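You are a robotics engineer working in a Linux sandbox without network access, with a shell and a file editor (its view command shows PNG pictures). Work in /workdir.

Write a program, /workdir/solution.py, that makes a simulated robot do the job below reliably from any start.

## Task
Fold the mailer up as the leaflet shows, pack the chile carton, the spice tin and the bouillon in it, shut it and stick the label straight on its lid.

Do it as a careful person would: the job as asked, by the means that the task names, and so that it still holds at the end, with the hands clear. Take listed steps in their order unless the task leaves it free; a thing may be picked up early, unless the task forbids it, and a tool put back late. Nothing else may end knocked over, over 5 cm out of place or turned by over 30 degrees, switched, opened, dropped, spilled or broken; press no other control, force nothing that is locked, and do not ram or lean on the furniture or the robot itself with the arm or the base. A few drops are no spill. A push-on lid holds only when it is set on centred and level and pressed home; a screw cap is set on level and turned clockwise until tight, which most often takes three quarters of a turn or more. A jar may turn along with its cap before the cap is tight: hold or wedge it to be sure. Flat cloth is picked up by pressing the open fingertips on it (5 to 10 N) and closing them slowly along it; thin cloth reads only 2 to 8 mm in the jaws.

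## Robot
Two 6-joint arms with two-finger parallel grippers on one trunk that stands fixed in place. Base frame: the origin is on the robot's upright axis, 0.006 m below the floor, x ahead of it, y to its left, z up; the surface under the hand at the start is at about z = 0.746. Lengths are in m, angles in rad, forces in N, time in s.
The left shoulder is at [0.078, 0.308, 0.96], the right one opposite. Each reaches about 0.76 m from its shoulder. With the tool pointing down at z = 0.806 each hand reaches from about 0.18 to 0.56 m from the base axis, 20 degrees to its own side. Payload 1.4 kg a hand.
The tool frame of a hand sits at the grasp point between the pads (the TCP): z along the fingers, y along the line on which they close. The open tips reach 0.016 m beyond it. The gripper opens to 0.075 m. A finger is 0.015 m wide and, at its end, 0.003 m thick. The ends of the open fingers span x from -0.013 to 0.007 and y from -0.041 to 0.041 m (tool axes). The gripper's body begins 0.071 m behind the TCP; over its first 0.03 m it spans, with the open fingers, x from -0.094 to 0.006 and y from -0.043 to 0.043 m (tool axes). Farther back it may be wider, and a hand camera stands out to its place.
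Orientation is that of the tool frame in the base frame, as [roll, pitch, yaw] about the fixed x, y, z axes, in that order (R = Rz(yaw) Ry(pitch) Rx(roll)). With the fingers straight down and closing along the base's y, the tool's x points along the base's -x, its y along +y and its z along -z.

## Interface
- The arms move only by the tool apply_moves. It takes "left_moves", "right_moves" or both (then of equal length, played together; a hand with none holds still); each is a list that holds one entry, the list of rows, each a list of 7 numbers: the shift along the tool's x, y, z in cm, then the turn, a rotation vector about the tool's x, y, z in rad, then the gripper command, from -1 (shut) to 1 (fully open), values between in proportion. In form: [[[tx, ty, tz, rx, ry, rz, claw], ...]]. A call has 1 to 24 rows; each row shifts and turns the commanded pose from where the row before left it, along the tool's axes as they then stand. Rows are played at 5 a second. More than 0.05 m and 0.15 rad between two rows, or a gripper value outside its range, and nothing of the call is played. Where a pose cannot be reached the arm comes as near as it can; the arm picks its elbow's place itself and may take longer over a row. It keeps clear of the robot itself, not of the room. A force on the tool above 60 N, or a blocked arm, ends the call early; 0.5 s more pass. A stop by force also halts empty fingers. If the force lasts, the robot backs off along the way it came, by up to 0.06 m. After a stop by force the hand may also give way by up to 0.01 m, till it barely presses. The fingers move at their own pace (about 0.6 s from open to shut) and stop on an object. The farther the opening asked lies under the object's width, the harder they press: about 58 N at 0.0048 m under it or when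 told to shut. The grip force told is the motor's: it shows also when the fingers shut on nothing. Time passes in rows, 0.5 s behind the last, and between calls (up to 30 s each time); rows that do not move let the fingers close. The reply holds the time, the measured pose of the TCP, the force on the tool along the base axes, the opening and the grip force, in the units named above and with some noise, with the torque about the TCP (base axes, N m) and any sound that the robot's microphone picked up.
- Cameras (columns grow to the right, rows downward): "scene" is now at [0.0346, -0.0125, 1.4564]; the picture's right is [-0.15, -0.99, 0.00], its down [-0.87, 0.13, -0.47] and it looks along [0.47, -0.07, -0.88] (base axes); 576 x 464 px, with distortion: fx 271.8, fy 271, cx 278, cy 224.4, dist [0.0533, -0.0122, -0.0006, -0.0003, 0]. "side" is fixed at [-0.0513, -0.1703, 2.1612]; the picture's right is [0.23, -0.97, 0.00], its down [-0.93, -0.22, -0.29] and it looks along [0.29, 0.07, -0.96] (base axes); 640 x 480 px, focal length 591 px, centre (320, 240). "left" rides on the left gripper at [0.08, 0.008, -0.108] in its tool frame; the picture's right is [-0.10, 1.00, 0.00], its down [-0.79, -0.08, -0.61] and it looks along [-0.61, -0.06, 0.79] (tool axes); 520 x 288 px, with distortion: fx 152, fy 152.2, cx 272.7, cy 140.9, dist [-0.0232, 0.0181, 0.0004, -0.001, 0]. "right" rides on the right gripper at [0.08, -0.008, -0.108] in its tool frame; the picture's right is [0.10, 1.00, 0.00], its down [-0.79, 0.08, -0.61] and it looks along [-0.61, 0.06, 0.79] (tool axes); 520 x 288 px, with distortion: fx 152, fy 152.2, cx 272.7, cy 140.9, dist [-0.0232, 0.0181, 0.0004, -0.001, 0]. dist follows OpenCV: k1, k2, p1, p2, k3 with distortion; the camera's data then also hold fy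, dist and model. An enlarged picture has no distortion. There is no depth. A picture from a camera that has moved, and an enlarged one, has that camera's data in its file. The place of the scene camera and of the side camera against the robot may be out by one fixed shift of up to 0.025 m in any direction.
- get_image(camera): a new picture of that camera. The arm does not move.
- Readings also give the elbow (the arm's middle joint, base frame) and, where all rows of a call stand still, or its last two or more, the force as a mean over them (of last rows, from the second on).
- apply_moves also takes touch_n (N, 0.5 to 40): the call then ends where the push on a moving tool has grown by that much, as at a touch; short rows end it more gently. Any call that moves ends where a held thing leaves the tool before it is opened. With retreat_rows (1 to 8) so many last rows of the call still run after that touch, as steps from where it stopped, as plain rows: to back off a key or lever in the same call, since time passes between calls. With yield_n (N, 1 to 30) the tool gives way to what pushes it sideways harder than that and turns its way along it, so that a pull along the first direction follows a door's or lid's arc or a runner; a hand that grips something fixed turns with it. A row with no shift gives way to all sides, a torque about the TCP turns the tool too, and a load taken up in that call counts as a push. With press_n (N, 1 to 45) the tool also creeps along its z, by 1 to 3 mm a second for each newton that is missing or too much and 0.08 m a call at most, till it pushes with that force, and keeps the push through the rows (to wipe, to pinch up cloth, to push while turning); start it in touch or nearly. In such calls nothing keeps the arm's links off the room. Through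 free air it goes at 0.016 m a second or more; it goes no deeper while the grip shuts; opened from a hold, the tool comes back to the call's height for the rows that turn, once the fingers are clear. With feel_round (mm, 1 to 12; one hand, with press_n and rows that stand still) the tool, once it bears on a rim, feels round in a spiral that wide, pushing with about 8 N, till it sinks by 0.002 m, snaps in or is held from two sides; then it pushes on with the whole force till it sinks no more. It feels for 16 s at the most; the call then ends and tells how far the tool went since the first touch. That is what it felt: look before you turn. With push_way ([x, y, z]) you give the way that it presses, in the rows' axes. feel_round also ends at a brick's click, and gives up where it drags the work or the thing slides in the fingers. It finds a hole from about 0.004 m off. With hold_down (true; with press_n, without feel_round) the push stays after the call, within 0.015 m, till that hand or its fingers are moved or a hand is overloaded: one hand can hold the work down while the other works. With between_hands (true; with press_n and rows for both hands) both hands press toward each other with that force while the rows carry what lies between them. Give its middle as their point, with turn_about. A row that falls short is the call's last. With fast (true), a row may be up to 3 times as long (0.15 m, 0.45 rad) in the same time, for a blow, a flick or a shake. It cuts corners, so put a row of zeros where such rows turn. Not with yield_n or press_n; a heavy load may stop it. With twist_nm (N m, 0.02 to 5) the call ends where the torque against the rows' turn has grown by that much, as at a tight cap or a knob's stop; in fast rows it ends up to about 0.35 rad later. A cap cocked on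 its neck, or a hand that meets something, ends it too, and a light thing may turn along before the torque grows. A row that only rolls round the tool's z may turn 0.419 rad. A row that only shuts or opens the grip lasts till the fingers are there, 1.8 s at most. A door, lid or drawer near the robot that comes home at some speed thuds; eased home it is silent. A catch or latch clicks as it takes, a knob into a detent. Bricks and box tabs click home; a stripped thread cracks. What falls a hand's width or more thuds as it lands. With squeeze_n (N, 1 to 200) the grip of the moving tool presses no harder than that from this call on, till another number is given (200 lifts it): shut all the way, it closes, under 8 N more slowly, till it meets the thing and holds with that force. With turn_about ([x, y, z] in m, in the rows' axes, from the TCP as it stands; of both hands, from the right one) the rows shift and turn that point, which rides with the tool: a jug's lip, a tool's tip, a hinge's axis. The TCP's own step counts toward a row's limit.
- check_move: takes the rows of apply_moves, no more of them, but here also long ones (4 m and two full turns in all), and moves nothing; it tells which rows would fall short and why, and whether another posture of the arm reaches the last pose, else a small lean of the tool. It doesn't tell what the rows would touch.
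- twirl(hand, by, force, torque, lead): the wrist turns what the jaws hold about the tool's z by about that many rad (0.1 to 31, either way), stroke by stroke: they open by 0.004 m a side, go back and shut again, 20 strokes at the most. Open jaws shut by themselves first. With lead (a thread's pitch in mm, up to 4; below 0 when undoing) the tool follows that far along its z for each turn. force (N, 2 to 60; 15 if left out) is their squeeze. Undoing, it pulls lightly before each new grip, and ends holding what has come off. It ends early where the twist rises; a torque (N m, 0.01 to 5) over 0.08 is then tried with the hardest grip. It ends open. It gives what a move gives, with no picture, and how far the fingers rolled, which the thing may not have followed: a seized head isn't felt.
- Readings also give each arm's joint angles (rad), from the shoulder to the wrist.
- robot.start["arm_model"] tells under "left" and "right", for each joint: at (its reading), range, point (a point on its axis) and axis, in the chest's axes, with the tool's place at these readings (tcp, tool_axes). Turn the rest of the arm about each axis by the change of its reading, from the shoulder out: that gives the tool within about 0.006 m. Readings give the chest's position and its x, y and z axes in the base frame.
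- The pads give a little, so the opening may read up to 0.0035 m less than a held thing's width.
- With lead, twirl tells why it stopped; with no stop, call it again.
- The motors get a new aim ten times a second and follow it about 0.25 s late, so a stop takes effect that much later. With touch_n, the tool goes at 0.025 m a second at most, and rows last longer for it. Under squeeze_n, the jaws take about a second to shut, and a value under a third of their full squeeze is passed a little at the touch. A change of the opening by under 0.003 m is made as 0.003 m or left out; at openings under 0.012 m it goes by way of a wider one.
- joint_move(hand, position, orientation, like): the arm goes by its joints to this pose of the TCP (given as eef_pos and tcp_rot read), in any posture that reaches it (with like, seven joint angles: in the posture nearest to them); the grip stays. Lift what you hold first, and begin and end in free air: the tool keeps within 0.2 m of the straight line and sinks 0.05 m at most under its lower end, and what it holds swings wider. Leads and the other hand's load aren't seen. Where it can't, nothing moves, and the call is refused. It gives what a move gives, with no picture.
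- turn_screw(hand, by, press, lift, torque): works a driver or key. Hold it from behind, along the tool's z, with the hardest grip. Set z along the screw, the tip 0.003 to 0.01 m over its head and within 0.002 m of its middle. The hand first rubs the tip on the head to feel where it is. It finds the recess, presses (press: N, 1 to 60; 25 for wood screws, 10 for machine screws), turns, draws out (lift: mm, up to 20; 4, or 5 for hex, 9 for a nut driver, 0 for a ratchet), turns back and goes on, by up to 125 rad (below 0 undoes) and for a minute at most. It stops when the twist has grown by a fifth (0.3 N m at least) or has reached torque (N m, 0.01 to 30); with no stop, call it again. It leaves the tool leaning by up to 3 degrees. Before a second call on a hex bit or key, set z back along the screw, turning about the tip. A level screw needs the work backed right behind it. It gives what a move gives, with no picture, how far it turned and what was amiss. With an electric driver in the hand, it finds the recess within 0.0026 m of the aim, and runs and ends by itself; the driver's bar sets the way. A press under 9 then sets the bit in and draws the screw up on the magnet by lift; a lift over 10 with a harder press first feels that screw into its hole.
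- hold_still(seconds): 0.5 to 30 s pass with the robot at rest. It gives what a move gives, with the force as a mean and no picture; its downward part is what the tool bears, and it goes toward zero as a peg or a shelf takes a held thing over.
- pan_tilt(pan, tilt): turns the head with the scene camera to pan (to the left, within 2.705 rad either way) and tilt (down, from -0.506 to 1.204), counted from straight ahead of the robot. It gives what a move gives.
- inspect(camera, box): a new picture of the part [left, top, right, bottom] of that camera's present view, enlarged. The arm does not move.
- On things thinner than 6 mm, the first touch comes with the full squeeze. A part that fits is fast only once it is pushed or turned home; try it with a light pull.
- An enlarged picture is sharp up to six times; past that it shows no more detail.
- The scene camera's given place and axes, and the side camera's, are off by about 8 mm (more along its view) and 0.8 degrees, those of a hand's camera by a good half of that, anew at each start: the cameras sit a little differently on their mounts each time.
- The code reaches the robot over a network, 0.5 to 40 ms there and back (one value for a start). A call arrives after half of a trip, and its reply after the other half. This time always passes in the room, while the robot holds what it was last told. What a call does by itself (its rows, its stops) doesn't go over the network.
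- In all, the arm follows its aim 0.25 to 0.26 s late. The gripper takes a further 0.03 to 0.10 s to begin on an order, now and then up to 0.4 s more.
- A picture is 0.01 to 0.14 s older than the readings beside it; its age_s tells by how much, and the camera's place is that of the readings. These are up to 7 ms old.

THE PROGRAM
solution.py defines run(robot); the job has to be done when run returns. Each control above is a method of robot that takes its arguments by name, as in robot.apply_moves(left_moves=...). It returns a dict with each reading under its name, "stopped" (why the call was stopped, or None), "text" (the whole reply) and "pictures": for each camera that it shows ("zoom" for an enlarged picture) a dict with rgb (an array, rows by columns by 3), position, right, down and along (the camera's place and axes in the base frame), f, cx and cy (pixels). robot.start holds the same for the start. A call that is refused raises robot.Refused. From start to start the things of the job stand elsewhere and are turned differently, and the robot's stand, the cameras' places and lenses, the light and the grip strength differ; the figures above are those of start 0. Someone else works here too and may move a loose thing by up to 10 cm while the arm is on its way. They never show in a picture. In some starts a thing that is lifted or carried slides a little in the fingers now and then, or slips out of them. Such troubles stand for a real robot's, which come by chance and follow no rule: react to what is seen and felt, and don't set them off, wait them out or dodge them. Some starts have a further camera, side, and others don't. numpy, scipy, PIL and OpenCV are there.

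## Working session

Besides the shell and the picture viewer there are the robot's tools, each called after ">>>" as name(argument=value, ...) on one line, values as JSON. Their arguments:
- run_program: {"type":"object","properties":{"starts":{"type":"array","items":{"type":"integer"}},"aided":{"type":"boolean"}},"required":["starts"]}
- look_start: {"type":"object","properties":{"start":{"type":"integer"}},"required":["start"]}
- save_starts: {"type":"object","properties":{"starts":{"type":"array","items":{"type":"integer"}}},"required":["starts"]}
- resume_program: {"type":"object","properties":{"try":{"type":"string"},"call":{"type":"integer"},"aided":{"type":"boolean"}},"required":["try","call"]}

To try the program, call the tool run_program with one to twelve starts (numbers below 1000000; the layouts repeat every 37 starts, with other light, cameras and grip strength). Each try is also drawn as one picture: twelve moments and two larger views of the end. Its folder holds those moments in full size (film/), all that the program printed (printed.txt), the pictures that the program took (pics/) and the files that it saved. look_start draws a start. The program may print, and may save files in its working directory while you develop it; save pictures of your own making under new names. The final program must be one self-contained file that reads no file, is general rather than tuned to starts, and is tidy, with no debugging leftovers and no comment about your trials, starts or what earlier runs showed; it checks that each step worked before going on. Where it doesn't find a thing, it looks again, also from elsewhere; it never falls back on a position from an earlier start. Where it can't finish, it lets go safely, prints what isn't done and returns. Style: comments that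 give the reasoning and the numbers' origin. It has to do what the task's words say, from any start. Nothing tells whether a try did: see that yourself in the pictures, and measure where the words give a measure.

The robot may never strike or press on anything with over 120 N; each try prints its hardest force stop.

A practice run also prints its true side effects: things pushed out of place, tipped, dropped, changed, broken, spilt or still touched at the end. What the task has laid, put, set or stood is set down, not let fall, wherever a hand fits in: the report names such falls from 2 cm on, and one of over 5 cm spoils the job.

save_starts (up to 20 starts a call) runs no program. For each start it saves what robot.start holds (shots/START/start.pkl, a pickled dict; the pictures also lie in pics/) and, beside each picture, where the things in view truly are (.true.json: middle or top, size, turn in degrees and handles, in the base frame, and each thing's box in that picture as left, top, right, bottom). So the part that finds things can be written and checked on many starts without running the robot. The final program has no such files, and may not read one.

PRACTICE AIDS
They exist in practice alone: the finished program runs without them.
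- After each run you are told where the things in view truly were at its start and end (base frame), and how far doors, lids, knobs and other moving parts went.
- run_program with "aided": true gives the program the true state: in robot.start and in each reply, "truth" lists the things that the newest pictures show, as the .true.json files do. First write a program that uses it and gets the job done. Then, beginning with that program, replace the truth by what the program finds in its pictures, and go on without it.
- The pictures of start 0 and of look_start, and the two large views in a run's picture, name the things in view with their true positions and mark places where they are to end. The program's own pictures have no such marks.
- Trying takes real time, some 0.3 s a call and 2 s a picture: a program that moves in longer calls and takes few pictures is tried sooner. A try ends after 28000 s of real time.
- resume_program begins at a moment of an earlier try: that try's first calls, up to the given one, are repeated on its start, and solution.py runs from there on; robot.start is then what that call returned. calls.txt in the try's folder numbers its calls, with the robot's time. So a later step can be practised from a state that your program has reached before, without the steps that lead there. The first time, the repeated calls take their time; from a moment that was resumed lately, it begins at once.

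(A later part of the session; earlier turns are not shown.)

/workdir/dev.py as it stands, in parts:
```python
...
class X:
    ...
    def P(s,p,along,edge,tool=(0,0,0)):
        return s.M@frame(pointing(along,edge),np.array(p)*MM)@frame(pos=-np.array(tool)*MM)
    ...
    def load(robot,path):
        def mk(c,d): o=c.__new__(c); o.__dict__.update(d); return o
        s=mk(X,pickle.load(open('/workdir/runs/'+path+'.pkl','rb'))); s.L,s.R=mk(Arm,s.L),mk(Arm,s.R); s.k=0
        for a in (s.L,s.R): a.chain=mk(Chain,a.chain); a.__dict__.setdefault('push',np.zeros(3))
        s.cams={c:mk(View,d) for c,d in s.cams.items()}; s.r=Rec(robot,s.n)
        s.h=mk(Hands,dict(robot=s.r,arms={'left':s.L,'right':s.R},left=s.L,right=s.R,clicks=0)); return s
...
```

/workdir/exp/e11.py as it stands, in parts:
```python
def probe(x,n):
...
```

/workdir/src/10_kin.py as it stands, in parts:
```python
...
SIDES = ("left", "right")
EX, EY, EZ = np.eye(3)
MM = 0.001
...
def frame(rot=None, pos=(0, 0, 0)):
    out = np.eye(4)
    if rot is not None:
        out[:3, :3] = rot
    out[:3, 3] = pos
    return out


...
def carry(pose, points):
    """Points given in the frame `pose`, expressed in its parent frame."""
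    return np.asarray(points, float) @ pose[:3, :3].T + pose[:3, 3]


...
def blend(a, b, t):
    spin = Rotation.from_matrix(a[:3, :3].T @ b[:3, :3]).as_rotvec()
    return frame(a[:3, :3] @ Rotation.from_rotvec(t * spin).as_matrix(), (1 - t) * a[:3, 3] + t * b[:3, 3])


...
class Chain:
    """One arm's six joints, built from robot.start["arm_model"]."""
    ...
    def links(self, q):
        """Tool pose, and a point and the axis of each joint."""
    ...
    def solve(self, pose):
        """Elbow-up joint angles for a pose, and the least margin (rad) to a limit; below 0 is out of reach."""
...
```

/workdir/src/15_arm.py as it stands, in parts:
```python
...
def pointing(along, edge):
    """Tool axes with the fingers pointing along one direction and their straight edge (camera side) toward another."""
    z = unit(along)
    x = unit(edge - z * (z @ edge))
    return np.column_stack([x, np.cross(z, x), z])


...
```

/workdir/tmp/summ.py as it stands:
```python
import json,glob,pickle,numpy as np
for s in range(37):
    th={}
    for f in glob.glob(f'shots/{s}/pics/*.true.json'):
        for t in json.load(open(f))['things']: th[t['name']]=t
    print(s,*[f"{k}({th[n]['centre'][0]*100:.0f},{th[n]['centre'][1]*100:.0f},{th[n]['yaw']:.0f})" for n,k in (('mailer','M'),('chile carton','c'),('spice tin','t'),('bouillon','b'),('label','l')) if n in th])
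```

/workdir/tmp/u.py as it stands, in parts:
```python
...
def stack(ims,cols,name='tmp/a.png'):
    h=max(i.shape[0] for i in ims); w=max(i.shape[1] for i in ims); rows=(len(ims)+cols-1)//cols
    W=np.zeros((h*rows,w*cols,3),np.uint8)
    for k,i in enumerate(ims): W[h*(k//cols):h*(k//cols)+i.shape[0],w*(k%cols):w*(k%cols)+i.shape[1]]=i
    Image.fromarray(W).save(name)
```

```bash
cd /workdir && cat exp/e8.py exp/e9.py exp/e10.py exp/e11.py tmp/u.py tmp/mont.py; python3 tmp/summ.py
```

```text
def run(robot):
    x=X.load(robot,'012_start31/cal'); L,R,P=x.L,x.R,x.P; W=x.M[:3,:3]
    t=(0,20*np.sign(pointing(-EZ,-EY)[0,1]),0)
    f=lambda p,tilt=10:P(p,(-np.sin(tilt*DEG),0,-np.cos(tilt*DEG)),(0,-1,0),t); 
    hl=lambda p:P(p,(.2,0,-1),(-1,-.3,0))
    x.h.grip({R:.04})
    x.go({L:hl((-70,45,1)),R:f((165,-92,30))},by_joints=True); x.h.press({L:-15*EZ}); x.show('hold',[L])
    for name,y,hx,r in (('ear',-92,100,62.5),('side',0,173.2,61.5)):
        e=hx+r
        x.go({R:[f((e+2,y,80)),f((e+2,y,10))]})
        x.go({R:f((e+2,y,0))},'table',pace=.004,tool=t)
        x.go({R:Step(f((e,y,0)),push=W@(-5,0,-1),rows=3)},'p4',tool=t)
        def arc(a,N=5,T=1,d=0): 
            c,s=np.cos(a*DEG),np.sin(a*DEG)
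            return Step(f((hx+(r+d)*c,y,(r+d)*s)),push=W@(-N*c-T*s,0,-N*s+T*c),rows=2)
        for a in (4,10,20,30,45,60):
            x.go({R:arc(a)},f'a{a}',tool=t,rest=0)
            if np.linalg.norm(R.pose[:3,3]-R.goal[:3,3])>.025: break
        x.snap()
        x.go({R:arc(a,0,0,8)},'off',tool=t)
        x.go({R:f((e+15,y,60))},'away',tool=t)
        print('   later',tru(x.r.hold_still(seconds=3)))
    x.save('up')
    done()
def lifter(x,n,e,w):
    n,e=np.array(n,float),np.array(e,float); side=-np.sign(np.cross(-EZ,e)@n)
    def pose(p,ramp,lean,yaw,corner,w=w):
        ramp,lean,yaw=np.array([ramp,lean,yaw])*DEG
        rot=turn(np.cross(n,e),yaw)@turn(np.cross(-EZ,n),ramp)@turn(np.cross(EZ,e),lean)@pointing(-EZ,e)
        return x.M@frame(rot,np.array(p)*MM)@frame(pos=-np.array([corner,side*w/2,0])*MM)
    return pose,side
def run(robot):
    x=X.load(robot,'012_start31/cal'); L,R,P=x.L,x.R,x.P; W=x.M[:3,:3]
    w=34; f,side=lifter(x,EY,EX,w); t1=(-6,side*w/2,0); t2=(6,side*w/2,0); X0=35
    hl=lambda p:P(p,(.5,0,-1),(-1,-.2,0),(6,0,0))
    x.go({L:hl((25,45,25)),R:Step(f((X0,-132,20),8,-1,6,-6),opening=w*MM)})
    x.go({L:hl((25,45,1)),R:f((X0,-132,8),8,-1,6,-6)},pace=.008); x.h.press({L:-20*EZ}); x.show('hold',[L])
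    x.go({R:f((X0,-131,0),8,-1,6,-6)},'table',pace=.004,tool=t1)
    x.go({R:Step(f((X0,-129,0),8,-1,6,-6),push=W@(0,5.5,-2),rows=4)},'push',tool=t1)
    x.go({R:Step(f((X0,-128,7),12,18,6,-6),push=W@(0,5.5,1.5),rows=4)},'lean',tool=t1,rest=0)
    x.go({R:Step(f((X0+11,-127,4),28,18,-6,6),push=W@(0,5.5,1.5),rows=3)},'yaw',tool=t2,rest=0)
    x.snap('right',(290,122),30)
    def arc(a,r,push): 
        c,s=np.cos(a*DEG),np.sin(a*DEG)
        return Step(f((X0+11,-66.5-r*c,r*s),30,18,-3,6),push=W@push,rows=3)
    for a,r,p in ((10,60,(0,5,2)),(25,57,(0,5,3)),(40,48,(0,5,3)),(55,36,(0,4,2))):
        x.go({R:arc(a,r,p)},f'a{a}',tool=t2,rest=0)
        if x.ang('front wall')<3: return done()
    x.snap('right',(290,122),60)
    def pinch(a,r=36,w=0):
        c,s=np.cos(a*DEG),np.sin(a*DEG)
        return Step(f((X0+11,-66.5-r*c,r*s),90-a,18,0,6,0),push=-2.5*EZ,opening=w,rows=4)
    x.go({R:pinch(60)},'pinch',tool=(6,0,0)); print(R.width)
    x.go({L:[Step(L.goal,push=0*EZ,rows=3),hl((-100,45,100))]})
    x.save('pinched')
    for a in (90,120):
        x.go({R:pinch(a)},'fold',tool=(6,0,0)); x.snap()
    x.go({R:pinch(90)},'back',tool=(6,0,0))
    x.go({R:Step(R.goal,push=0*EZ,opening=.05,rows=4)},'open',tool=(6,0,0)); x.snap()
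    x.save('front')
    done()
def run(robot):
    x=X.load(robot,'018_start31/front'); L,R,P=x.L,x.R,x.P; x.sync(); W=x.M[:3,:3]
    hl=lambda p:P(p,(.6,0,-1),(-1,-.2,0),(6,0,0))
    hr=lambda p:P(p,(-.4,.3,-1),(1,-.2,0))
    x.go({R:hr((46,-80,110))}); x.h.grip({R:0})
    x.go({L:hl((-70,45,25))}); x.go({L:hl((-70,45,1))},pace=.008); x.h.press({L:-25*EZ}); x.show('hold',[L])
    def at(a,r=52): return hr((70,-66.5-r*np.cos(a*DEG),r*np.sin(a*DEG)))
    x.go({R:[hr((70,-120,100)),at(50)]})
    for a,t in ((100,0),(130,0),(130,20),(150,0),(170,0),(170,20)):
        x.go({R:[at(b) for b in np.linspace(60,a,5)]},f'to{a}',pace=.012); x.sync()
        if t: print('   held',tru(x.r.hold_still(seconds=t)))
        x.go({R:[at(b) for b in np.linspace(a,50,4)]},f'back',pace=.02)
    print('   later',tru(x.r.hold_still(seconds=20)))
    x.go({R:[hr((70,-120,100)),hr((70,-10,100)),at(140)]})
    for a in (80,60,30):
        x.go({R:[at(b) for b in np.linspace(130,a,4)]},f'to{a}',pace=.012); x.sync()
        x.go({R:[at(b) for b in np.linspace(a,140,4)]},f'back',pace=.02)
    t0=time.time()
    r=x.r.check_move(right_moves=[[[-1.5,0,0,0,0,0,-1]]*12]); print({k:v for k,v in r.items() if k!='truth'},time.time()-t0)
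    done()
def probe(x,n):
    L,R=x.L,x.R; rng=np.random.default_rng(0); out=[]
    def row(a,b,claw): d=inverse(a)@b; return [*map(float,100*d[:3,3]),*map(float,rotvec(d[:3,:3])),claw]
    while len(out)<n:
        T={}
        c=np.array([rng.uniform(.33,.5),rng.uniform(-.1,.1),rng.uniform(.76,.95)]); body=len(out)%3==2
        for a in (L,R):
            sg=-a.sign; z=np.array([rng.uniform(-.5,1.2),-sg*rng.uniform(-.3,1.5),-1]); b=np.pi-sg*rng.uniform(-1.2,2.6)
            p=c+[rng.uniform(-.1,.1),sg*rng.uniform(-.01,.09),rng.uniform(-.05,.05)]
            if body: p=np.array([rng.uniform(.15,.38),sg*rng.uniform(-.1,.5),rng.uniform(.75,.95)])
            T[a]=frame(pointing(z,np.array([np.cos(b),np.sin(b),0])),p)
        if body: a=(L,R)[rng.integers(2)]; T[a]=frame(pointing(-EZ,-EX),[.3,-a.sign*.5,1.0])
        if min(a.chain.solve(T[a])[1] for a in T)<.08: continue
        cl={a:float(rng.choice([-1,1])) for a in T}
        try: r=x.r.r.check_move(left_moves=[[row(L.command,T[L],cl[L])]],right_moves=[[row(R.command,T[R],cl[R])]])
        except x.r.Refused as e: print(e); continue
        out.append((T[L],T[R],cl[L],cl[R],r['text']))
    pickle.dump(out,open('probe.pkl','wb'))
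def run(robot):
    x=X.load(robot,'016_start31/up'); L,R,P=x.L,x.R,x.P; x.sync(); W=x.M[:3,:3]
    hr=lambda p:P(p,(-.15,.3,-1),(0,-1,0))
    x.go({R:hr((190,-95,80))}); x.h.grip({R:0})
    def at(a,r=54): return hr((100+r*np.cos(a*DEG),-92,r*np.sin(a*DEG)+2))
    A=lambda:x.ang('right front ear')
    x.go({R:[hr((180,-92,12)),at(12,58)]})
    for a,t in ((50,8),(80,0),(80,8),(110,0),(110,8),(140,0),(140,8),(160,0),(160,8)):
        x.go({R:[at(b) for b in np.linspace(20,a,5)]},pace=.02); o=[a,t,A(),np.round(R.force@W)]
        if t: x.r.hold_still(seconds=t); o.append(A())
        x.go({R:[at(b) for b in np.linspace(a,14,4)[1:]]},pace=.03); print(*o,'->',A())
    x.go({R:[hr((160,-92,100)),hr((50,-92,100)),at(150)]})
    for a in (90,80,70,60,45,30):
        x.go({R:[at(b) for b in np.linspace(140,a,4)]},pace=.02); o=[a,A()]
        x.go({R:[at(b) for b in np.linspace(a,150,4)[1:]]},pace=.03); print(*o,'->',A())
    x.go({L:Step(L.goal,push=0*EZ,rows=3)})
    x.go({a:shifted(a.goal,.1*EZ) for a in (L,R)})
    x.go({a:frame(pointing(-EZ,-EX),[0.36,-a.sign*.3,0.92]) for a in (L,R)},by_joints=True)
    probe(x,1500)
    done()
import pickle,numpy as np,cv2,json,glob
from PIL import Image
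from scipy.spatial.transform import Rotation as Rot
np.set_printoptions(precision=4,suppress=True,linewidth=160)
def proj(p,X):
    d=np.asarray(X)-p['position']; z=d@p['along']; x=(d@p['right'])/z; y=(d@p['down'])/z
    if 'dist' in p:
        k1,k2,p1,p2,k3=p['dist']; r2=x*x+y*y; k=1+k1*r2+k2*r2*r2
        x,y=x*k+2*p1*x*y+p2*(r2+2*x*x), y*k+p1*(r2+2*y*y)+2*p2*x*y
    return np.stack([p['cx']+p['f']*x,p['cy']+p.get('fy',p['f'])*y],-1)
def rect(p,o,u,v,ur,vr,sc,grid=10,lab=20):
    us=np.arange(ur[0],ur[1],1/sc); vs=np.arange(vr[1],vr[0],-1/sc)
    U,V=np.meshgrid(us,vs)
    X=o+U[...,None]*u/1000+V[...,None]*v/1000
    uv=proj(p,X).astype(np.float32)
    im=cv2.remap(p['rgb'],uv[...,0],uv[...,1],cv2.INTER_LINEAR)
    if grid:
        ov=im.copy()
        for a in range(int(np.ceil(ur[0]/grid))*grid,ur[1],grid):
            x=int((a-ur[0])*sc); cv2.line(ov,(x,0),(x,len(vs)),(255,0,0) if a==0 else (255,255,255),1)
        for a in range(int(np.ceil(vr[0]/grid))*grid,vr[1],grid):
            y=int((vr[1]-a)*sc); cv2.line(ov,(0,y),(len(us),y),(255,0,0) if a==0 else (255,255,255),1)
        im=cv2.addWeighted(im,0.75,ov,0.25,0)
        for a in range(int(np.ceil(ur[0]/lab))*lab,ur[1],lab): cv2.putText(im,str(a),(int((a-ur[0])*sc),12),0,0.4,(255,255,0),1)
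        for a in range(int(np.ceil(vr[0]/lab))*lab,vr[1],lab): cv2.putText(im,str(a),(0,int((vr[1]-a)*sc)),0,0.4,(255,255,0),1)
    return im
def stack(ims,cols,name='tmp/a.png'):
    h=max(i.shape[0] for i in ims); w=max(i.shape[1] for i in ims); rows=(len(ims)+cols-1)//cols
    W=np.zeros((h*rows,w*cols,3),np.uint8)
    for k,i in enumerate(ims): W[h*(k//cols):h*(k//cols)+i.shape[0],w*(k%cols):w*(k%cols)+i.shape[1]]=i
    Image.fromarray(W).save(name)
import sys
from PIL import Image
out=sys.argv[1]; cols=int(sys.argv[2]); fs=sys.argv[3:]
ims=[Image.open(f).convert('RGB') for f in fs]
w=max(i.width for i in ims); h=max(i.height for i in ims)
rows=(len(ims)+cols-1)//cols
W=Image.new('RGB',(w*cols,h*rows))
for k,i in enumerate(ims): W.paste(i,(w*(k%cols),h*(k//cols)))
W.save(out)
0 M(34,-6,-79) c(68,14,-46) t(43,32,124) b(21,-44,-178) l(46,-35,-117)
1 M(35,2,-116) c(59,37,-75) t(38,31,1) b(38,-32,-140) l(54,-41,-105)
2 M(30,4,-84) c(45,32,68) t(38,44,-30) b(22,-29,-83) l(35,-32,-75)
3 M(26,-16,-106) c(39,35,133) t(46,2,75) b(23,-52,-138) l(37,-45,-81)
4 M(45,-16,-106) c(52,20,-83) t(41,16,-115) b(31,-47,-2) l(44,-49,-89)
5 M(24,-9,-95) c(23,24,-124) t(44,12,58) b(21,-38,74) l(46,-38,-76)
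6 M(34,-3,-97) c(58,22,132) t(36,41,123) b(56,-26,-155) l(52,-38,-121)
7 M(36,-11,-80) c(31,29,145) t(39,20,-5) b(33,-42,-73) l(45,-48,-96)
8 M(34,5,-93) c(56,26,-10) t(43,36,-42) b(23,-30,14) l(49,-24,-65)
9 M(33,1,-109) c(36,33,-97) t(56,40,26) b(37,-31,11) l(47,-35,-92)
10 M(48,-0,151) c(34,25,-41) t(67,29,4) b(22,-36,109) l(38,-41,-105)
11 M(34,-5,-64) c(50,28,-67) t(27,28,-158) b(55,-43,-12) l(74,-38,-74)
12 M(44,19,134) c(33,50,-8) t(44,47,109) b(37,-16,-34) l(51,-27,-93)
13 M(40,-14,-71) c(37,18,69) t(56,20,-110) b(22,-50,-68) l(41,-50,-74)
14 M(27,-7,-66) c(35,18,-92) t(29,31,-123) b(22,-36,101) l(28,-51,-77)
15 M(47,-3,-25) c(48,40,-113) t(34,44,120) b(35,-27,-3) l(46,-41,-74)
16 M(37,10,-95) c(44,42,-131) t(62,31,166) b(43,-32,159) l(57,-25,-108)
17 M(48,-3,-47) c(71,32,-65) t(52,32,-147) b(46,-50,-79) l(36,-31,-115)
18 M(35,-2,-84) c(55,39,-94) t(45,27,-118) b(46,-36,106) l(55,-28,-57)
19 M(32,5,-109) c(70,24,44) t(46,34,-64) b(26,-25,8) l(45,-30,-80)
20 M(35,15,-115) c(58,41,165) t(33,44,135) b(50,-16,3) l(52,-30,-114)
21 M(47,-18,-35) c(59,25,72) t(36,8,-148) b(28,-53,30) l(37,-60,-93)
22 M(41,10,-90) c(48,43,-169) t(26,36,-70) b(32,-11,106) l(46,-33,-73)
23 M(36,-2,-105) c(56,24,-11) t(42,33,-164) b(32,-38,-107) l(44,-40,-66)
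24 M(39,-3,-95) c(57,18,-31) t(26,21,45) b(38,-41,141) l(48,-47,-101)
25 M(30,16,-76) c(51,42,38) t(31,48,11) b(41,-33,-95) l(55,-16,-40)
26 M(36,-2,-47) c(57,32,170) t(33,29,146) b(27,-21,60) l(24,-36,-98)
27 M(27,3,-79) c(38,29,-136) t(25,35,-120) b(31,-38,141) l(50,-35,-113)
28 M(31,-3,-51) c(32,37,85) t(23,26,162) b(24,-26,-97) l(42,-36,-48)
29 M(34,15,-108) c(55,37,168) t(21,48,72) b(28,-38,140) l(50,-29,-67)
30 M(34,-9,-83) c(47,16,95) t(48,33,149) b(25,-40,-151) l(43,-41,-102)
31 M(43,-1,-78) c(42,43,-58) t(37,31,-20) b(23,-37,-90) l(39,-40,-94)
32 M(24,-3,-110) c(63,13,-86) t(35,29,87) b(22,-40,-75) l(34,-43,-117)
33 M(26,11,-87) c(30,57,-107) t(22,40,-86) b(30,-21,1) l(45,-10,-102)
34 M(27,0,-124) c(26,40,169) t(36,30,112) b(28,-26,-102) l(42,-33,-126)
35 M(32,-8,-129) c(52,23,-115) t(32,19,25) b(53,-42,47) l(34,-52,-81)
36 M(36,6,-86) c(31,49,40) t(33,35,-178) b(34,-31,-44) l(48,-37,-69)
```

View /workdir/runs/003_start0/leaf.png

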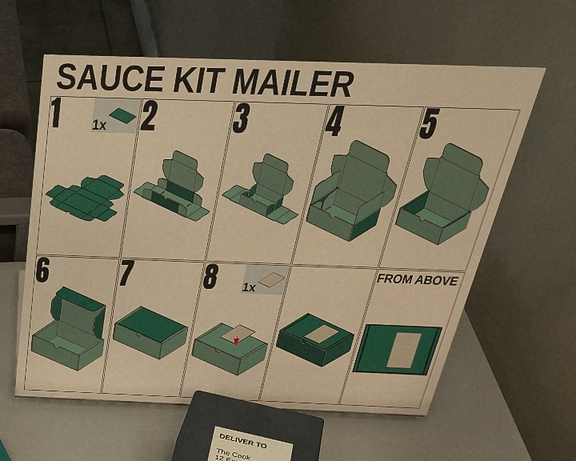

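View /workdir/start0/pics/000_scene.png

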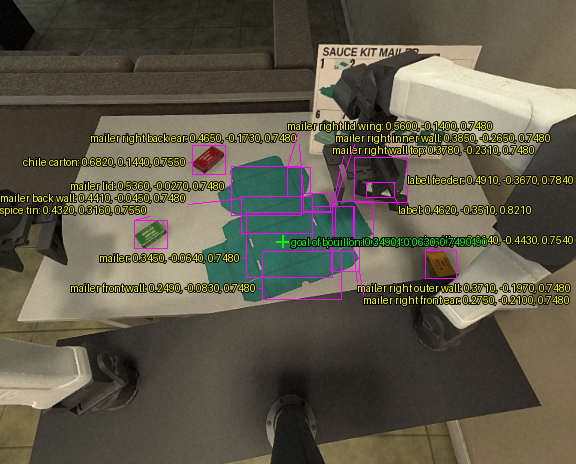

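```bash
cd /workdir && cat > tmp/t.py <<'E'
import pickle,re,collections
d=pickle.load(open('runs/020_start31/probe.pkl','rb'))
c=collections.Counter(re.sub(r'[-\d.]+','#',t) for *_,t in d)
for k,v in c.most_common(14): print(v,repr(k[:420]))
print([t for *_,t in d if 'other arm' in t][:3])
E
python3 tmp/t.py
```

```text
1246 'every row is in reach'
99 'left hand would fall short: row # (row #: the arm would meet the other arm; short by # m and # rad; another posture of the arm reaches the last pose)\nright hand would fall short: row # (row #: the arm would meet the other arm; short by # m and # rad; another posture of the arm reaches the last pose)'
45 "right hand would fall short: row # (row #: the arm would meet the robot's body; short by # m and # rad; no clear posture reaches the last pose from here; it does with the tool turned by [#, #, #] rad about the base axes)"
34 "left hand would fall short: row # (row #: the arm would meet the robot's body; short by # m and # rad; no clear posture reaches the last pose from here; it does with the tool turned by [#, #, #] rad about the base axes)"
20 "left hand would fall short: row # (row #: the arm would meet the robot's body; short by # m and # rad; no clear posture reaches the last pose from here)"
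20 'right hand would fall short: row # (row #: the arm would meet the other arm; short by # m and # rad; another posture of the arm reaches the last pose)'
19 "right hand would fall short: row # (row #: the arm would meet the robot's body; short by # m and # rad; no clear posture reaches the last pose from here)"
16 'left hand would fall short: row # (row #: the arm would meet the other arm; short by # m and # rad; another posture of the arm reaches the last pose)'
1 "left hand would fall short: row # (row #: the arm would meet the robot's body; short by # m and # rad; no clear posture reaches the last pose from here; it does with the tool turned by [#, #, #] rad about the base axes)\nright hand would fall short: row # (row #: the arm would meet the other arm; short by # m and # rad; another posture of the arm reaches the last pose)"
['left hand would fall short: row 1 (row 1: the arm would meet the other arm; short by 0.021 m and 0.052 rad; another posture of the arm reaches the last pose)\nright hand would fall short: row 1 (row 1: the arm would meet the other arm; short by 0.023 m and 0.017 rad; another posture of the arm reaches the last pose)', 'left hand would fall short: row 1 (row 1: the arm would meet the other arm; short by 0.016 m and 0.105 rad; another posture of the arm reaches the last pose)\nright hand would fall short: row 1 (row 1: the arm would meet the other arm; short by 0.019 m and 0.105 rad; another posture of the arm reaches the last pose)', 'right hand would fall short: row 1 (row 1: the arm would meet the other arm; short by 0.005 m and 0.035 rad; another posture of the arm reaches the last pose)']
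```

```bash
cd /workdir && cat src/[0-9]*.py > tmp/S.py && cat > tmp/t.py <<'E'
import pickle,re,collections,sys
sys.path.insert(0,'tmp')
from S import *
np.set_printoptions(precision=3,suppress=True,linewidth=160)
st=pickle.load(open('shots/31/start.pkl','rb'))
ch={s:Chain(st['arm_model'][s],np.array(st['chest position'])) for s in SIDES}
print(ch['left'].points, ch['left'].limits)
d=pickle.load(open('runs/020_start31/probe.pkl','rb'))
S0={s:frame(pointing(-EZ,-EX),[0.36,sg*.3,0.92+.016]) for s,sg in (('left',1),('right',-1))}
data=[]  # (TL,TR,label) label 1 free, -1 hit, 0 boundary
for TL,TR,cl,cr,t in d:
    T={'left':TL,'right':TR}
    if 'body' in t: continue
    if 'every' in t:
        data.append((TL,TR,1))
    else:
        data.append((TL,TR,-1))
        for s,m in re.findall(r'(\w+) hand would.*?short by ([\d.]+) m',t):
            f=1-float(m)/np.linalg.norm(T[s][:3,3]-S0[s][:3,3]); T[s]=blend(S0[s],T[s],f)
        data.append((T['left'],T['right'],0))
def frames(s,T):
    q=ch[s].solve(T)[0]; _,p,a=ch[s].links(q); return p
PL=np.array([frames('left',a) for a,b,c in data]); PR=np.array([frames('right',b) for a,b,c in data])
TL=np.array([a for a,b,c in data]); TR=np.array([b for a,b,c in data]); y=np.array([c for a,b,c in data])
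pickle.dump((PL,PR,TL,TR,y),open('tmp/coll.pkl','wb'))
# spheres in tool frame (mm): x,|y|,z,r
x0=np.array([[0,0,0,12],[-25,0,-40,35],[-65,20,-75,35],[-20,20,-80,30],[-44,0,-125,35],[-44,0,-170,40],[85,0,-120,28],[30,0,-120,20]],float)
def sph(v,T,P):
    s=v[:32].reshape(8,4); s=np.vstack([s,s[2:4]*[1,-1,1,1]])*MM
    c=np.einsum('nij,kj->nki',T[:,:3,:3],s[:,:3])+T[:,None,:3,3]
    ex=np.stack([P[:,3],(P[:,3]*3+P[:,2])/4,(P[:,3]+P[:,2])/2,P[:,4]],1)
    return np.concatenate([c,ex],1),np.concatenate([s[:,3],v[[32,33,33,34]]*MM])
def dist(v,full=False):
    a,r=sph(v,TL,PL); b,_=sph(v,TR,PR)
    D=np.linalg.norm(a[:,:,None]-b[:,None],axis=-1)-r[:,None]-r[None]
    return D if full else D.reshape(len(a),-1).min(1)*1000
v0=np.concatenate([x0.ravel(),[40,30,40]])
D=dist(v0); print('boundary',np.percentile(D[y==0],[5,25,50,75,95]),'free',np.sort(D[y==1])[:10],'hit',np.sort(D[y==-1])[-10:])
def res(v):
    D=dist(v); return np.concatenate([np.minimum(D[y==1],0)/3,np.maximum(D[y==-1],0)/3,(D[y==0]-4)/6,(v-v0)/15])
f=least_squares(res,v0,loss='soft_l1'); v=f.x; print(v[:32].reshape(8,4),v[32:])
D=dist(v); print('boundary',np.percentile(D[y==0],[5,25,50,75,95]),'free',np.sort(D[y==1])[:10],'hit',np.sort(D[y==-1])[-10:])
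DD=dist(v,True)[y==0]; print(collections.Counter(tuple(sorted(np.unravel_index(m.argmin(),m.shape))) for m in DD).most_common(12))
E
python3 tmp/t.py | sed 's/np.int64//g'
```

```text
[[0.06  0.3   0.919]
 [0.08  0.3   0.96 ]
 [0.08  0.3   1.224]
 [0.325 0.3   1.284]
 [0.399 0.3   1.324]
 [0.434 0.3   1.284]] [[-2.583  3.019]
 [-1.536  2.059]
 [ 0.035  3.054]
 [-1.536  1.536]
 [ 0.035  3.107]
 [-2.059  2.059]]
boundary [-39.918 -16.083  -0.661  10.397  20.415] free [-65.971 -63.138 -59.623 -57.164 -55.74  -55.542 -54.185 -50.845 -50.622 -50.185] hit [ 2.479  3.188  4.749  4.909  5.979  9.143  9.774 12.918 16.867 28.104]
[[  -3.457    7.757   34.383    6.498]
 [ -31.812   -4.116  -35.581    8.39 ]
 [ -75.168   36.539  -46.596    9.151]
 [  -0.962  148.726  -91.596  -17.688]
 [ -15.06    -6.919 -151.004   13.503]
 [ -59.758   -2.935 -155.367   35.748]
 [  76.974   -0.578 -121.763    6.001]
 [  30.616  -10.714 -118.546    1.947]] [56.74  -7.27  45.216]
boundary [-9.031 -0.357  5.416  9.614 20.559] free [-64.861 -51.559 -43.692 -36.062 -30.272 -23.438 -21.907 -18.379 -14.01   -7.342] hit [ 3.778  3.779  4.62   7.262  8.439  9.427 13.334 13.917 17.458 19.655]
[(((13), (13)), 46), (((10), (13)), 17), (((8), (13)), 13), (((2), (13)), 11), (((5), (13)), 11), (((6), (13)), 8), (((1), (8)), 3), (((5), (8)), 3), (((0), (2)), 3), (((5), (6)), 3), (((2), (5)), 3), (((2), (2)), 2)]
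```

```bash
cd /workdir && cat > tmp/t2.py <<'E'
import pickle,re,collections,sys
sys.path.insert(0,'tmp')
from S import *
np.set_printoptions(precision=1,suppress=True,linewidth=160)
PL,PR,TL,TR,y=pickle.load(open('tmp/coll.pkl','rb'))
x0=np.array([[0,0,0,12],[-25,0,-40,35],[-65,20,-75,35],[-20,20,-80,30],[-44,0,-125,35],[-44,0,-170,35],[85,0,-120,28],[30,0,-120,20]],float)
def sph(v,T,P):
    s=v[:32].reshape(8,4); s=np.vstack([s,s[2:4]*[1,-1,1,1]])*MM
    c=np.einsum('nij,kj->nki',T[:,:3,:3],s[:,:3])+T[:,None,:3,3]
    w=np.einsum('nij,j->ni',T[:,:3,:3],[-.044,0,-.1663])+T[:,:3,3]
    ex=np.stack([P[:,3],(P[:,3]*3+P[:,2])/4,(P[:,3]+P[:,2])/2,P[:,4]+(P[:,4]-w)*v[35]/40],1)
    return np.concatenate([c,ex],1),np.concatenate([s[:,3],v[[32,33,33,34]]*MM])
for grip in ([0,1,2,3,4,6,7,8,9],[0,1,2,3,6,7,8,9],[0,1,2,3,4,5,6,7,8,9]):
    mask=np.zeros((14,14)); mask[np.ix_(grip,grip)]=1
    def dist(v,full=False):
        a,r=sph(v,TL,PL); b,_=sph(v,TR,PR)
        D=np.linalg.norm(a[:,:,None]-b[:,None],axis=-1)-r[:,None]-r[None]+mask
        return D if full else D.reshape(len(a),-1).min(1)*1000
    v0=np.concatenate([x0.ravel(),[40,30,40,10]])
    def res(v):
        D=dist(v); return np.concatenate([np.minimum(D[y==1],0)/3,np.maximum(D[y==-1],0)/3,(D[y==0]-4)/6,(v-v0)/8])
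    f=least_squares(res,v0,loss='soft_l1'); v=f.x; print(f.cost,v[:32].reshape(8,4).ravel(),v[32:])
    D=dist(v); print('boundary',np.percentile(D[y==0],[5,25,50,75,95]),'free',np.sort(D[y==1])[:6],'hit',np.sort(D[y==-1])[-6:])
E
python3 tmp/t2.py
cat > tmp/t3.py <<'E'
import pickle,re,collections,sys
sys.path.insert(0,'tmp')
from S import *
np.set_printoptions(precision=0,suppress=True,linewidth=160)
st=pickle.load(open('shots/31/start.pkl','rb'))
ch={s:Chain(st['arm_model'][s],np.array(st['chest position'])) for s in SIDES}
d=pickle.load(open('runs/020_start31/probe.pkl','rb'))
S0={s:frame(pointing(-EZ,-EX),[0.36,sg*.3,0.92+.016]) for s,sg in (('left',1),('right',-1))}
k=0
for TL,TR,cl,cr,t in d:
    T={'left':TL,'right':TR}
    for s,m in re.findall(r"(\w+) hand would[^\n]*?body; short by ([\d.]+) m",t):
        f=1-float(m)/np.linalg.norm(T[s][:3,3]-S0[s][:3,3]); B=blend(S0[s],T[s],f)
        q=ch[s].solve(B)[0]; _,p,a=ch[s].links(q); k+=1
        if k%4==0: print(s[0],B[:3,3]*1e3,'cam',carry(B,[.085,0,-.12])*1e3,'body',carry(B,[-.065,0,-.075])*1e3,'w',carry(B,[-.044,0,-.166])*1e3,'j4',p[3]*1e3)
E
python3 tmp/t3.py
```

```text
169.91192959345182 [   0.     0.     0.    12.   -24.5   -2.1  -39.8   32.8  -77.8   19.4  -75.6   25.8   -5.    15.5  -79.5   30.7  -35.7   -2.7 -131.    10.3  -50.6   -3.5
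 -175.5   24.1   86.6    9.7 -137.8   21.    36.7   -2.1 -119.5   19.9] [48.7 30.3 30.2 33.9]
boundary [-10.2   0.2   3.6   7.3  11. ] free [-38.6 -31.2 -30.  -27.  -23.4 -20.3] hit [ 7.   7.1  8.4 13.8 15.  17.7]
171.53456825767805 [   0.     0.     0.    12.   -19.8   12.8  -38.    32.3  -67.5   18.   -71.7   33.1  -17.6   21.8  -90.1   20.5  -43.7   -3.2 -144.1   25.8  -43.2    3.5
 -178.3   12.5  105.6   -7.4 -135.2    7.3   44.    11.7 -125.8   29.1] [49.3  2.1 29.5 33.9]
boundary [-8.7  0.1  4.1  7.5 13.2] free [-38.4 -31.  -29.4 -28.1 -22.1 -19.8] hit [ 7.   9.6  9.6 10.3 15.9 16.7]
179.76827852603583 [   0.     0.     0.    12.   -25.    -0.2  -40.    34.8  -70.7   17.2  -73.3   30.3  -23.1   30.9  -81.9   21.   -42.2   -1.9 -124.1   11.6  -42.1    1.4
 -185.3   27.8   76.1   14.7 -129.5   27.5   33.   -10.4 -134.4   10.9] [48.8 29.7 31.7 30.4]
boundary [-9.1 -1.2  3.5  7.3 13.4] free [-38.  -33.5 -29.5 -27.2 -23.5 -21.6] hit [ 8.2  9.2 10.4 11.2 15.8 17.5]
l [254. -67. 791.] cam [138. -53. 880.] body [291. -23. 871.] w [243.   1. 948.] j4 [ 226.   30. 1014.]
r [ 172. -106.  852.] cam [ 148. -209.  955.] body [172. -55. 938.] w [ 159.  -91. 1023.] j4 [ 153. -104. 1096.]
r [287. -34. 778.] cam [ 184. -112.  849.] body [240.  33. 834.] w [168.  17. 892.] j4 [161.  -4. 963.]
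l [261. 114. 800.] cam [143. 158. 877.] body [284.  90. 893.] w [231. 104. 969.] j4 [ 215.  122. 1039.]
l [243.  91. 756.] cam [165.  70. 879.] body [265. 170. 812.] w [232. 188. 898.] j4 [208. 204. 966.]
r [ 188. -105.  801.] cam [ 101. -134.  915.] body [239. -71. 879.] w [212. -74. 968.] j4 [ 212.  -73. 1043.]
r [ 240. -156.  816.] cam [ 156. -253.  887.] body [ 207. -105.  895.] w [ 150. -138.  961.] j4 [ 134. -168. 1027.]
l [240. 292. 819.] cam [124. 351. 886.] body [279. 337. 898.] w [232. 385. 962.] j4 [ 230.  384. 1037.]
l [242. 156. 794.] cam [121. 155. 877.] body [277. 170. 886.] w [225. 174. 964.] j4 [ 205.  189. 1034.]
r [208.  22. 824.] cam [114.  27. 937.] body [234. -56. 879.] w [194. -82. 959.] j4 [ 174. -116. 1022.]
l [307.  56. 808.] cam [177.  54. 877.] body [316. 126. 878.] w [251. 151. 940.] j4 [212. 182. 995.]
r [187.  26. 821.] cam [111.  24. 947.] body [233. -44. 875.] w [209. -71. 961.] j4 [ 192.  -96. 1029.]
r [236. -46. 828.] cam [146. -99. 932.] body [205.  35. 876.] w [146.  37. 948.] j4 [ 148.   46. 1022.]
l [189. 401. 804.] cam [ 87. 419. 908.] body [223. 476. 858.] w [182. 514. 933.] j4 [ 196.  540. 1001.]
l [248. 338. 772.] cam [144. 330. 876.] body [298. 310. 852.] w [262. 295. 937.] j4 [ 249.  295. 1010.]
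l [249. 113. 822.] cam [113. 120. 877.] body [264. 117. 920.] w [197. 122. 985.] j4 [ 179.  145. 1053.]
r [271. -59. 777.] cam [172. -25. 880.] body [ 287. -126.  848.] w [ 240. -133.  928.] j4 [ 217. -155.  995.]
r [ 276. -153.  802.] cam [ 151. -140.  878.] body [ 305. -157.  897.] w [ 250. -151.  972.] j4 [ 232. -164. 1043.]
r [ 263. -265.  902.] cam [ 144. -301.  979.] body [ 291. -348.  950.] w [ 237. -397. 1009.] j4 [ 235. -396. 1083.]
r [ 200. -259.  942.] cam [ 135. -376. 1002.] body [ 136. -220. 1007.] w [  78. -267. 1063.] j4 [  54. -310. 1118.]
r [ 223. -234.  815.] cam [ 123. -303.  897.] body [ 277. -281.  884.] w [ 243. -334.  953.] j4 [ 241. -334. 1027.]
l [220. 108. 802.] cam [190. 225. 885.] body [191.  69. 889.] w [165. 117. 965.] j4 [ 150.  144. 1032.]
l [230. 383. 840.] cam [ 99. 378. 906.] body [242. 440. 921.] w [177. 459. 985.] j4 [ 174.  455. 1059.]
r [ 200. -443.  805.] cam [  73. -433.  879.] body [ 203. -521.  867.] w [ 137. -545.  928.] j4 [ 143. -567.  999.]
l [226.  38. 824.] cam [181. 169. 872.] body [181.  17. 910.] w [140.  79. 967.] j4 [ 124.  124. 1024.]
r [ 226. -424.  809.] cam [  95. -417.  873.] body [ 248. -418.  905.] w [ 186. -412.  975.] j4 [ 163. -391. 1043.]
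r [225. -19. 814.] cam [144. -69. 926.] body [218.  59. 874.] w [173.  62. 956.] j4 [ 176.   71. 1030.]
r [ 215. -187.  860.] cam [ 197. -236.  998.] body [ 146. -127.  898.] w [ 111. -130.  985.] j4 [ 111. -131. 1059.]
l [253. 310. 879.] cam [144. 325. 977.] body [281. 387. 934.] w [ 234.  423. 1006.] j4 [ 237.  426. 1081.]
```

```bash
cd /workdir
grep -v '^ *$' runs/020_start31/printed.txt | cut -c1-200; grep -v '^ *$' runs/019_start31/printed.txt | sed 's/  */ /g' | cut -c1-150
```

```text
50 8 54.3 [ 1. -0. -2.] 54.3 -> 21.8
80 0 80.3 [ 1. -1. -1.] -> 38.7
80 8 81.9 [ 1.  0. -2.] 81.9 -> 46.5
110 0 109.3 [ 2. -2.  1.] -> 54.5
110 8 110.7 [ 2. -3.  1.] 110.8 -> 64.6
140 0 141.9 [ 2. -2.  1.] -> 72.7
140 8 143.0 [ 2. -2.  1.] 143.0 -> 84.9
160 0 162.5 [ 2. -2.  1.] -> 89.7
160 8 164.4 [ 2. -2.  1.] 164.3 -> 98.6
90 82.9 -> 82.9
80 77.0 -> 79.3
70 66.1 -> 79.3
60 56.4 -> 79.3
45 38.0 -> 67.8
30 24.2 -> 53.8
104 hold l[-65 46 4] e[ -3.6 -8.4 -11.1] F[ 1 0 25] M[469, 3, 738]/-78/0 F74 Lfe-1.5 Rfe-1.5
106 to100 r[ 70 -58 51] e[-2.9 -7. -4.2] F[ 0 -4 1] M[469, 3, 738]/-78/0 F97 Lfe-1.5 Rfe-1.5
107 back r[ 70 -100 40] e[ 1.4 0. -3.4] F[ 0 3 -1] M[469, 3, 738]/-78/0 F76 Lfe-1.5 Rfe-1.5
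108 to130 r[ 70 -33 40] e[-2.9 -9.2 -2.3] F[ 0 -5 2] M[469, 3, 738]/-78/0 F127 Lfe-1.5 Rfe-1.5
109 back r[ 70 -100 40] e[ 2.1 -0.8 -2.5] F[ 0 3 -1] M[469, 3, 738]/-78/0 F76 Lfe-1.5 Rfe-1.5
110 to130 r[ 70 -33 40] e[ -1.8 -11. -1.4] F[ 0 -5 3] M[469, 3, 738]/-78/0 F125 Lfe-1.5 Rfe-1.5
 held M[469, 3, 738]/-78/0 F125 Lfe-1.5 Rfe-1.5
112 back r[ 70 -100 40] e[ 2.2 -1.7 -3.3] F[ 0 2 -1] M[469, 3, 738]/-78/0 F76 Lfe-1.5 Rfe-1.5
113 to150 r[ 70 -22 26] e[ -2.7 -15. 4.4] F[ 1 -9 8] M[469, 3, 738]/-78/0 F139 Lfe-8.0 Rfe-8.0
114 back r[ 70 -100 40] e[ 1.4 -1.5 -3.3] F[ 0 3 -1] M[469, 3, 738]/-78/0 F78 Lfe-1.5 Rfe-1.5
115 to170 r[ 70 -15 9] e[ -3.2 -17.8 17.2] F[ 3 -11 16] M[469, 3, 738]/-78/0 F146 Lfe-24 Rfe-24
116 back r[ 70 -100 40] e[ 1.8 -2. -2.7] F[ 0 2 -1] M[469, 3, 738]/-78/0 F82 Lfe-9.5 Rfe-9.5
117 to170 r[ 70 -15 9] e[ -1.7 -16.8 15.9] F[ 2 -11 16] M[469, 3, 738]/-78/0 F148 Lfe-29 Rfe-29
 held M[469, 3, 738]/-78/0 F158 Lfe-69 Rfe-69
119 back r[ 70 -100 40] e[ 2.5 -1.9 -4.4] F[ 0 3 -1] M[469, 3, 738]/-78/0 F95 Lfe-39 Rfe-39
 later M[469, 3, 738]/-78/0 F95 Lfe-39 Rfe-39
122 to80 r[ 70 -76 51] e[ 1.1 10.5 0.7] F[ 0 4 -2] M[469, 3, 738]/-78/0 F82 Lfe-39 Rfe-39
123 back r[ 70 -27 33] e[-0.9 -0.8 -2.9] F[ 0 -3 1] M[469, 3, 738]/-78/0 F82 Rfe-39
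124 to60 r[ 70 -92 45] e[ 0.6 23.9 8.8] F[ 1 6 -1] M[469, 3, 739]/-78/1 F79 B0.8 Lfe-39 Rfe-39
125 back r[ 70 -27 33] e[-1.8 -2.2 -3.7] F[ 0 -3 0] M[469, 3, 738]/-78/0 F82 Rfe-39
126 to30 r[ 70 -112 26] e[ 1.9 45.9 25.4] F[2 6 3] M[469, 3, 738]/-78/0 F82 Lfe-39 Rfe-39
127 back r[ 70 -27 33] e[ 0.2 -2. -3.3] F[ 0 -3 0] M[469, 3, 738]/-78/0 F82 Rfe-38
{'stopped': None, 'text': 'right hand would fall short: row 9, 10, 11, 12 (row 9: the arm would meet the other arm; short by 0.005 m and 0.0 rad; no c
```

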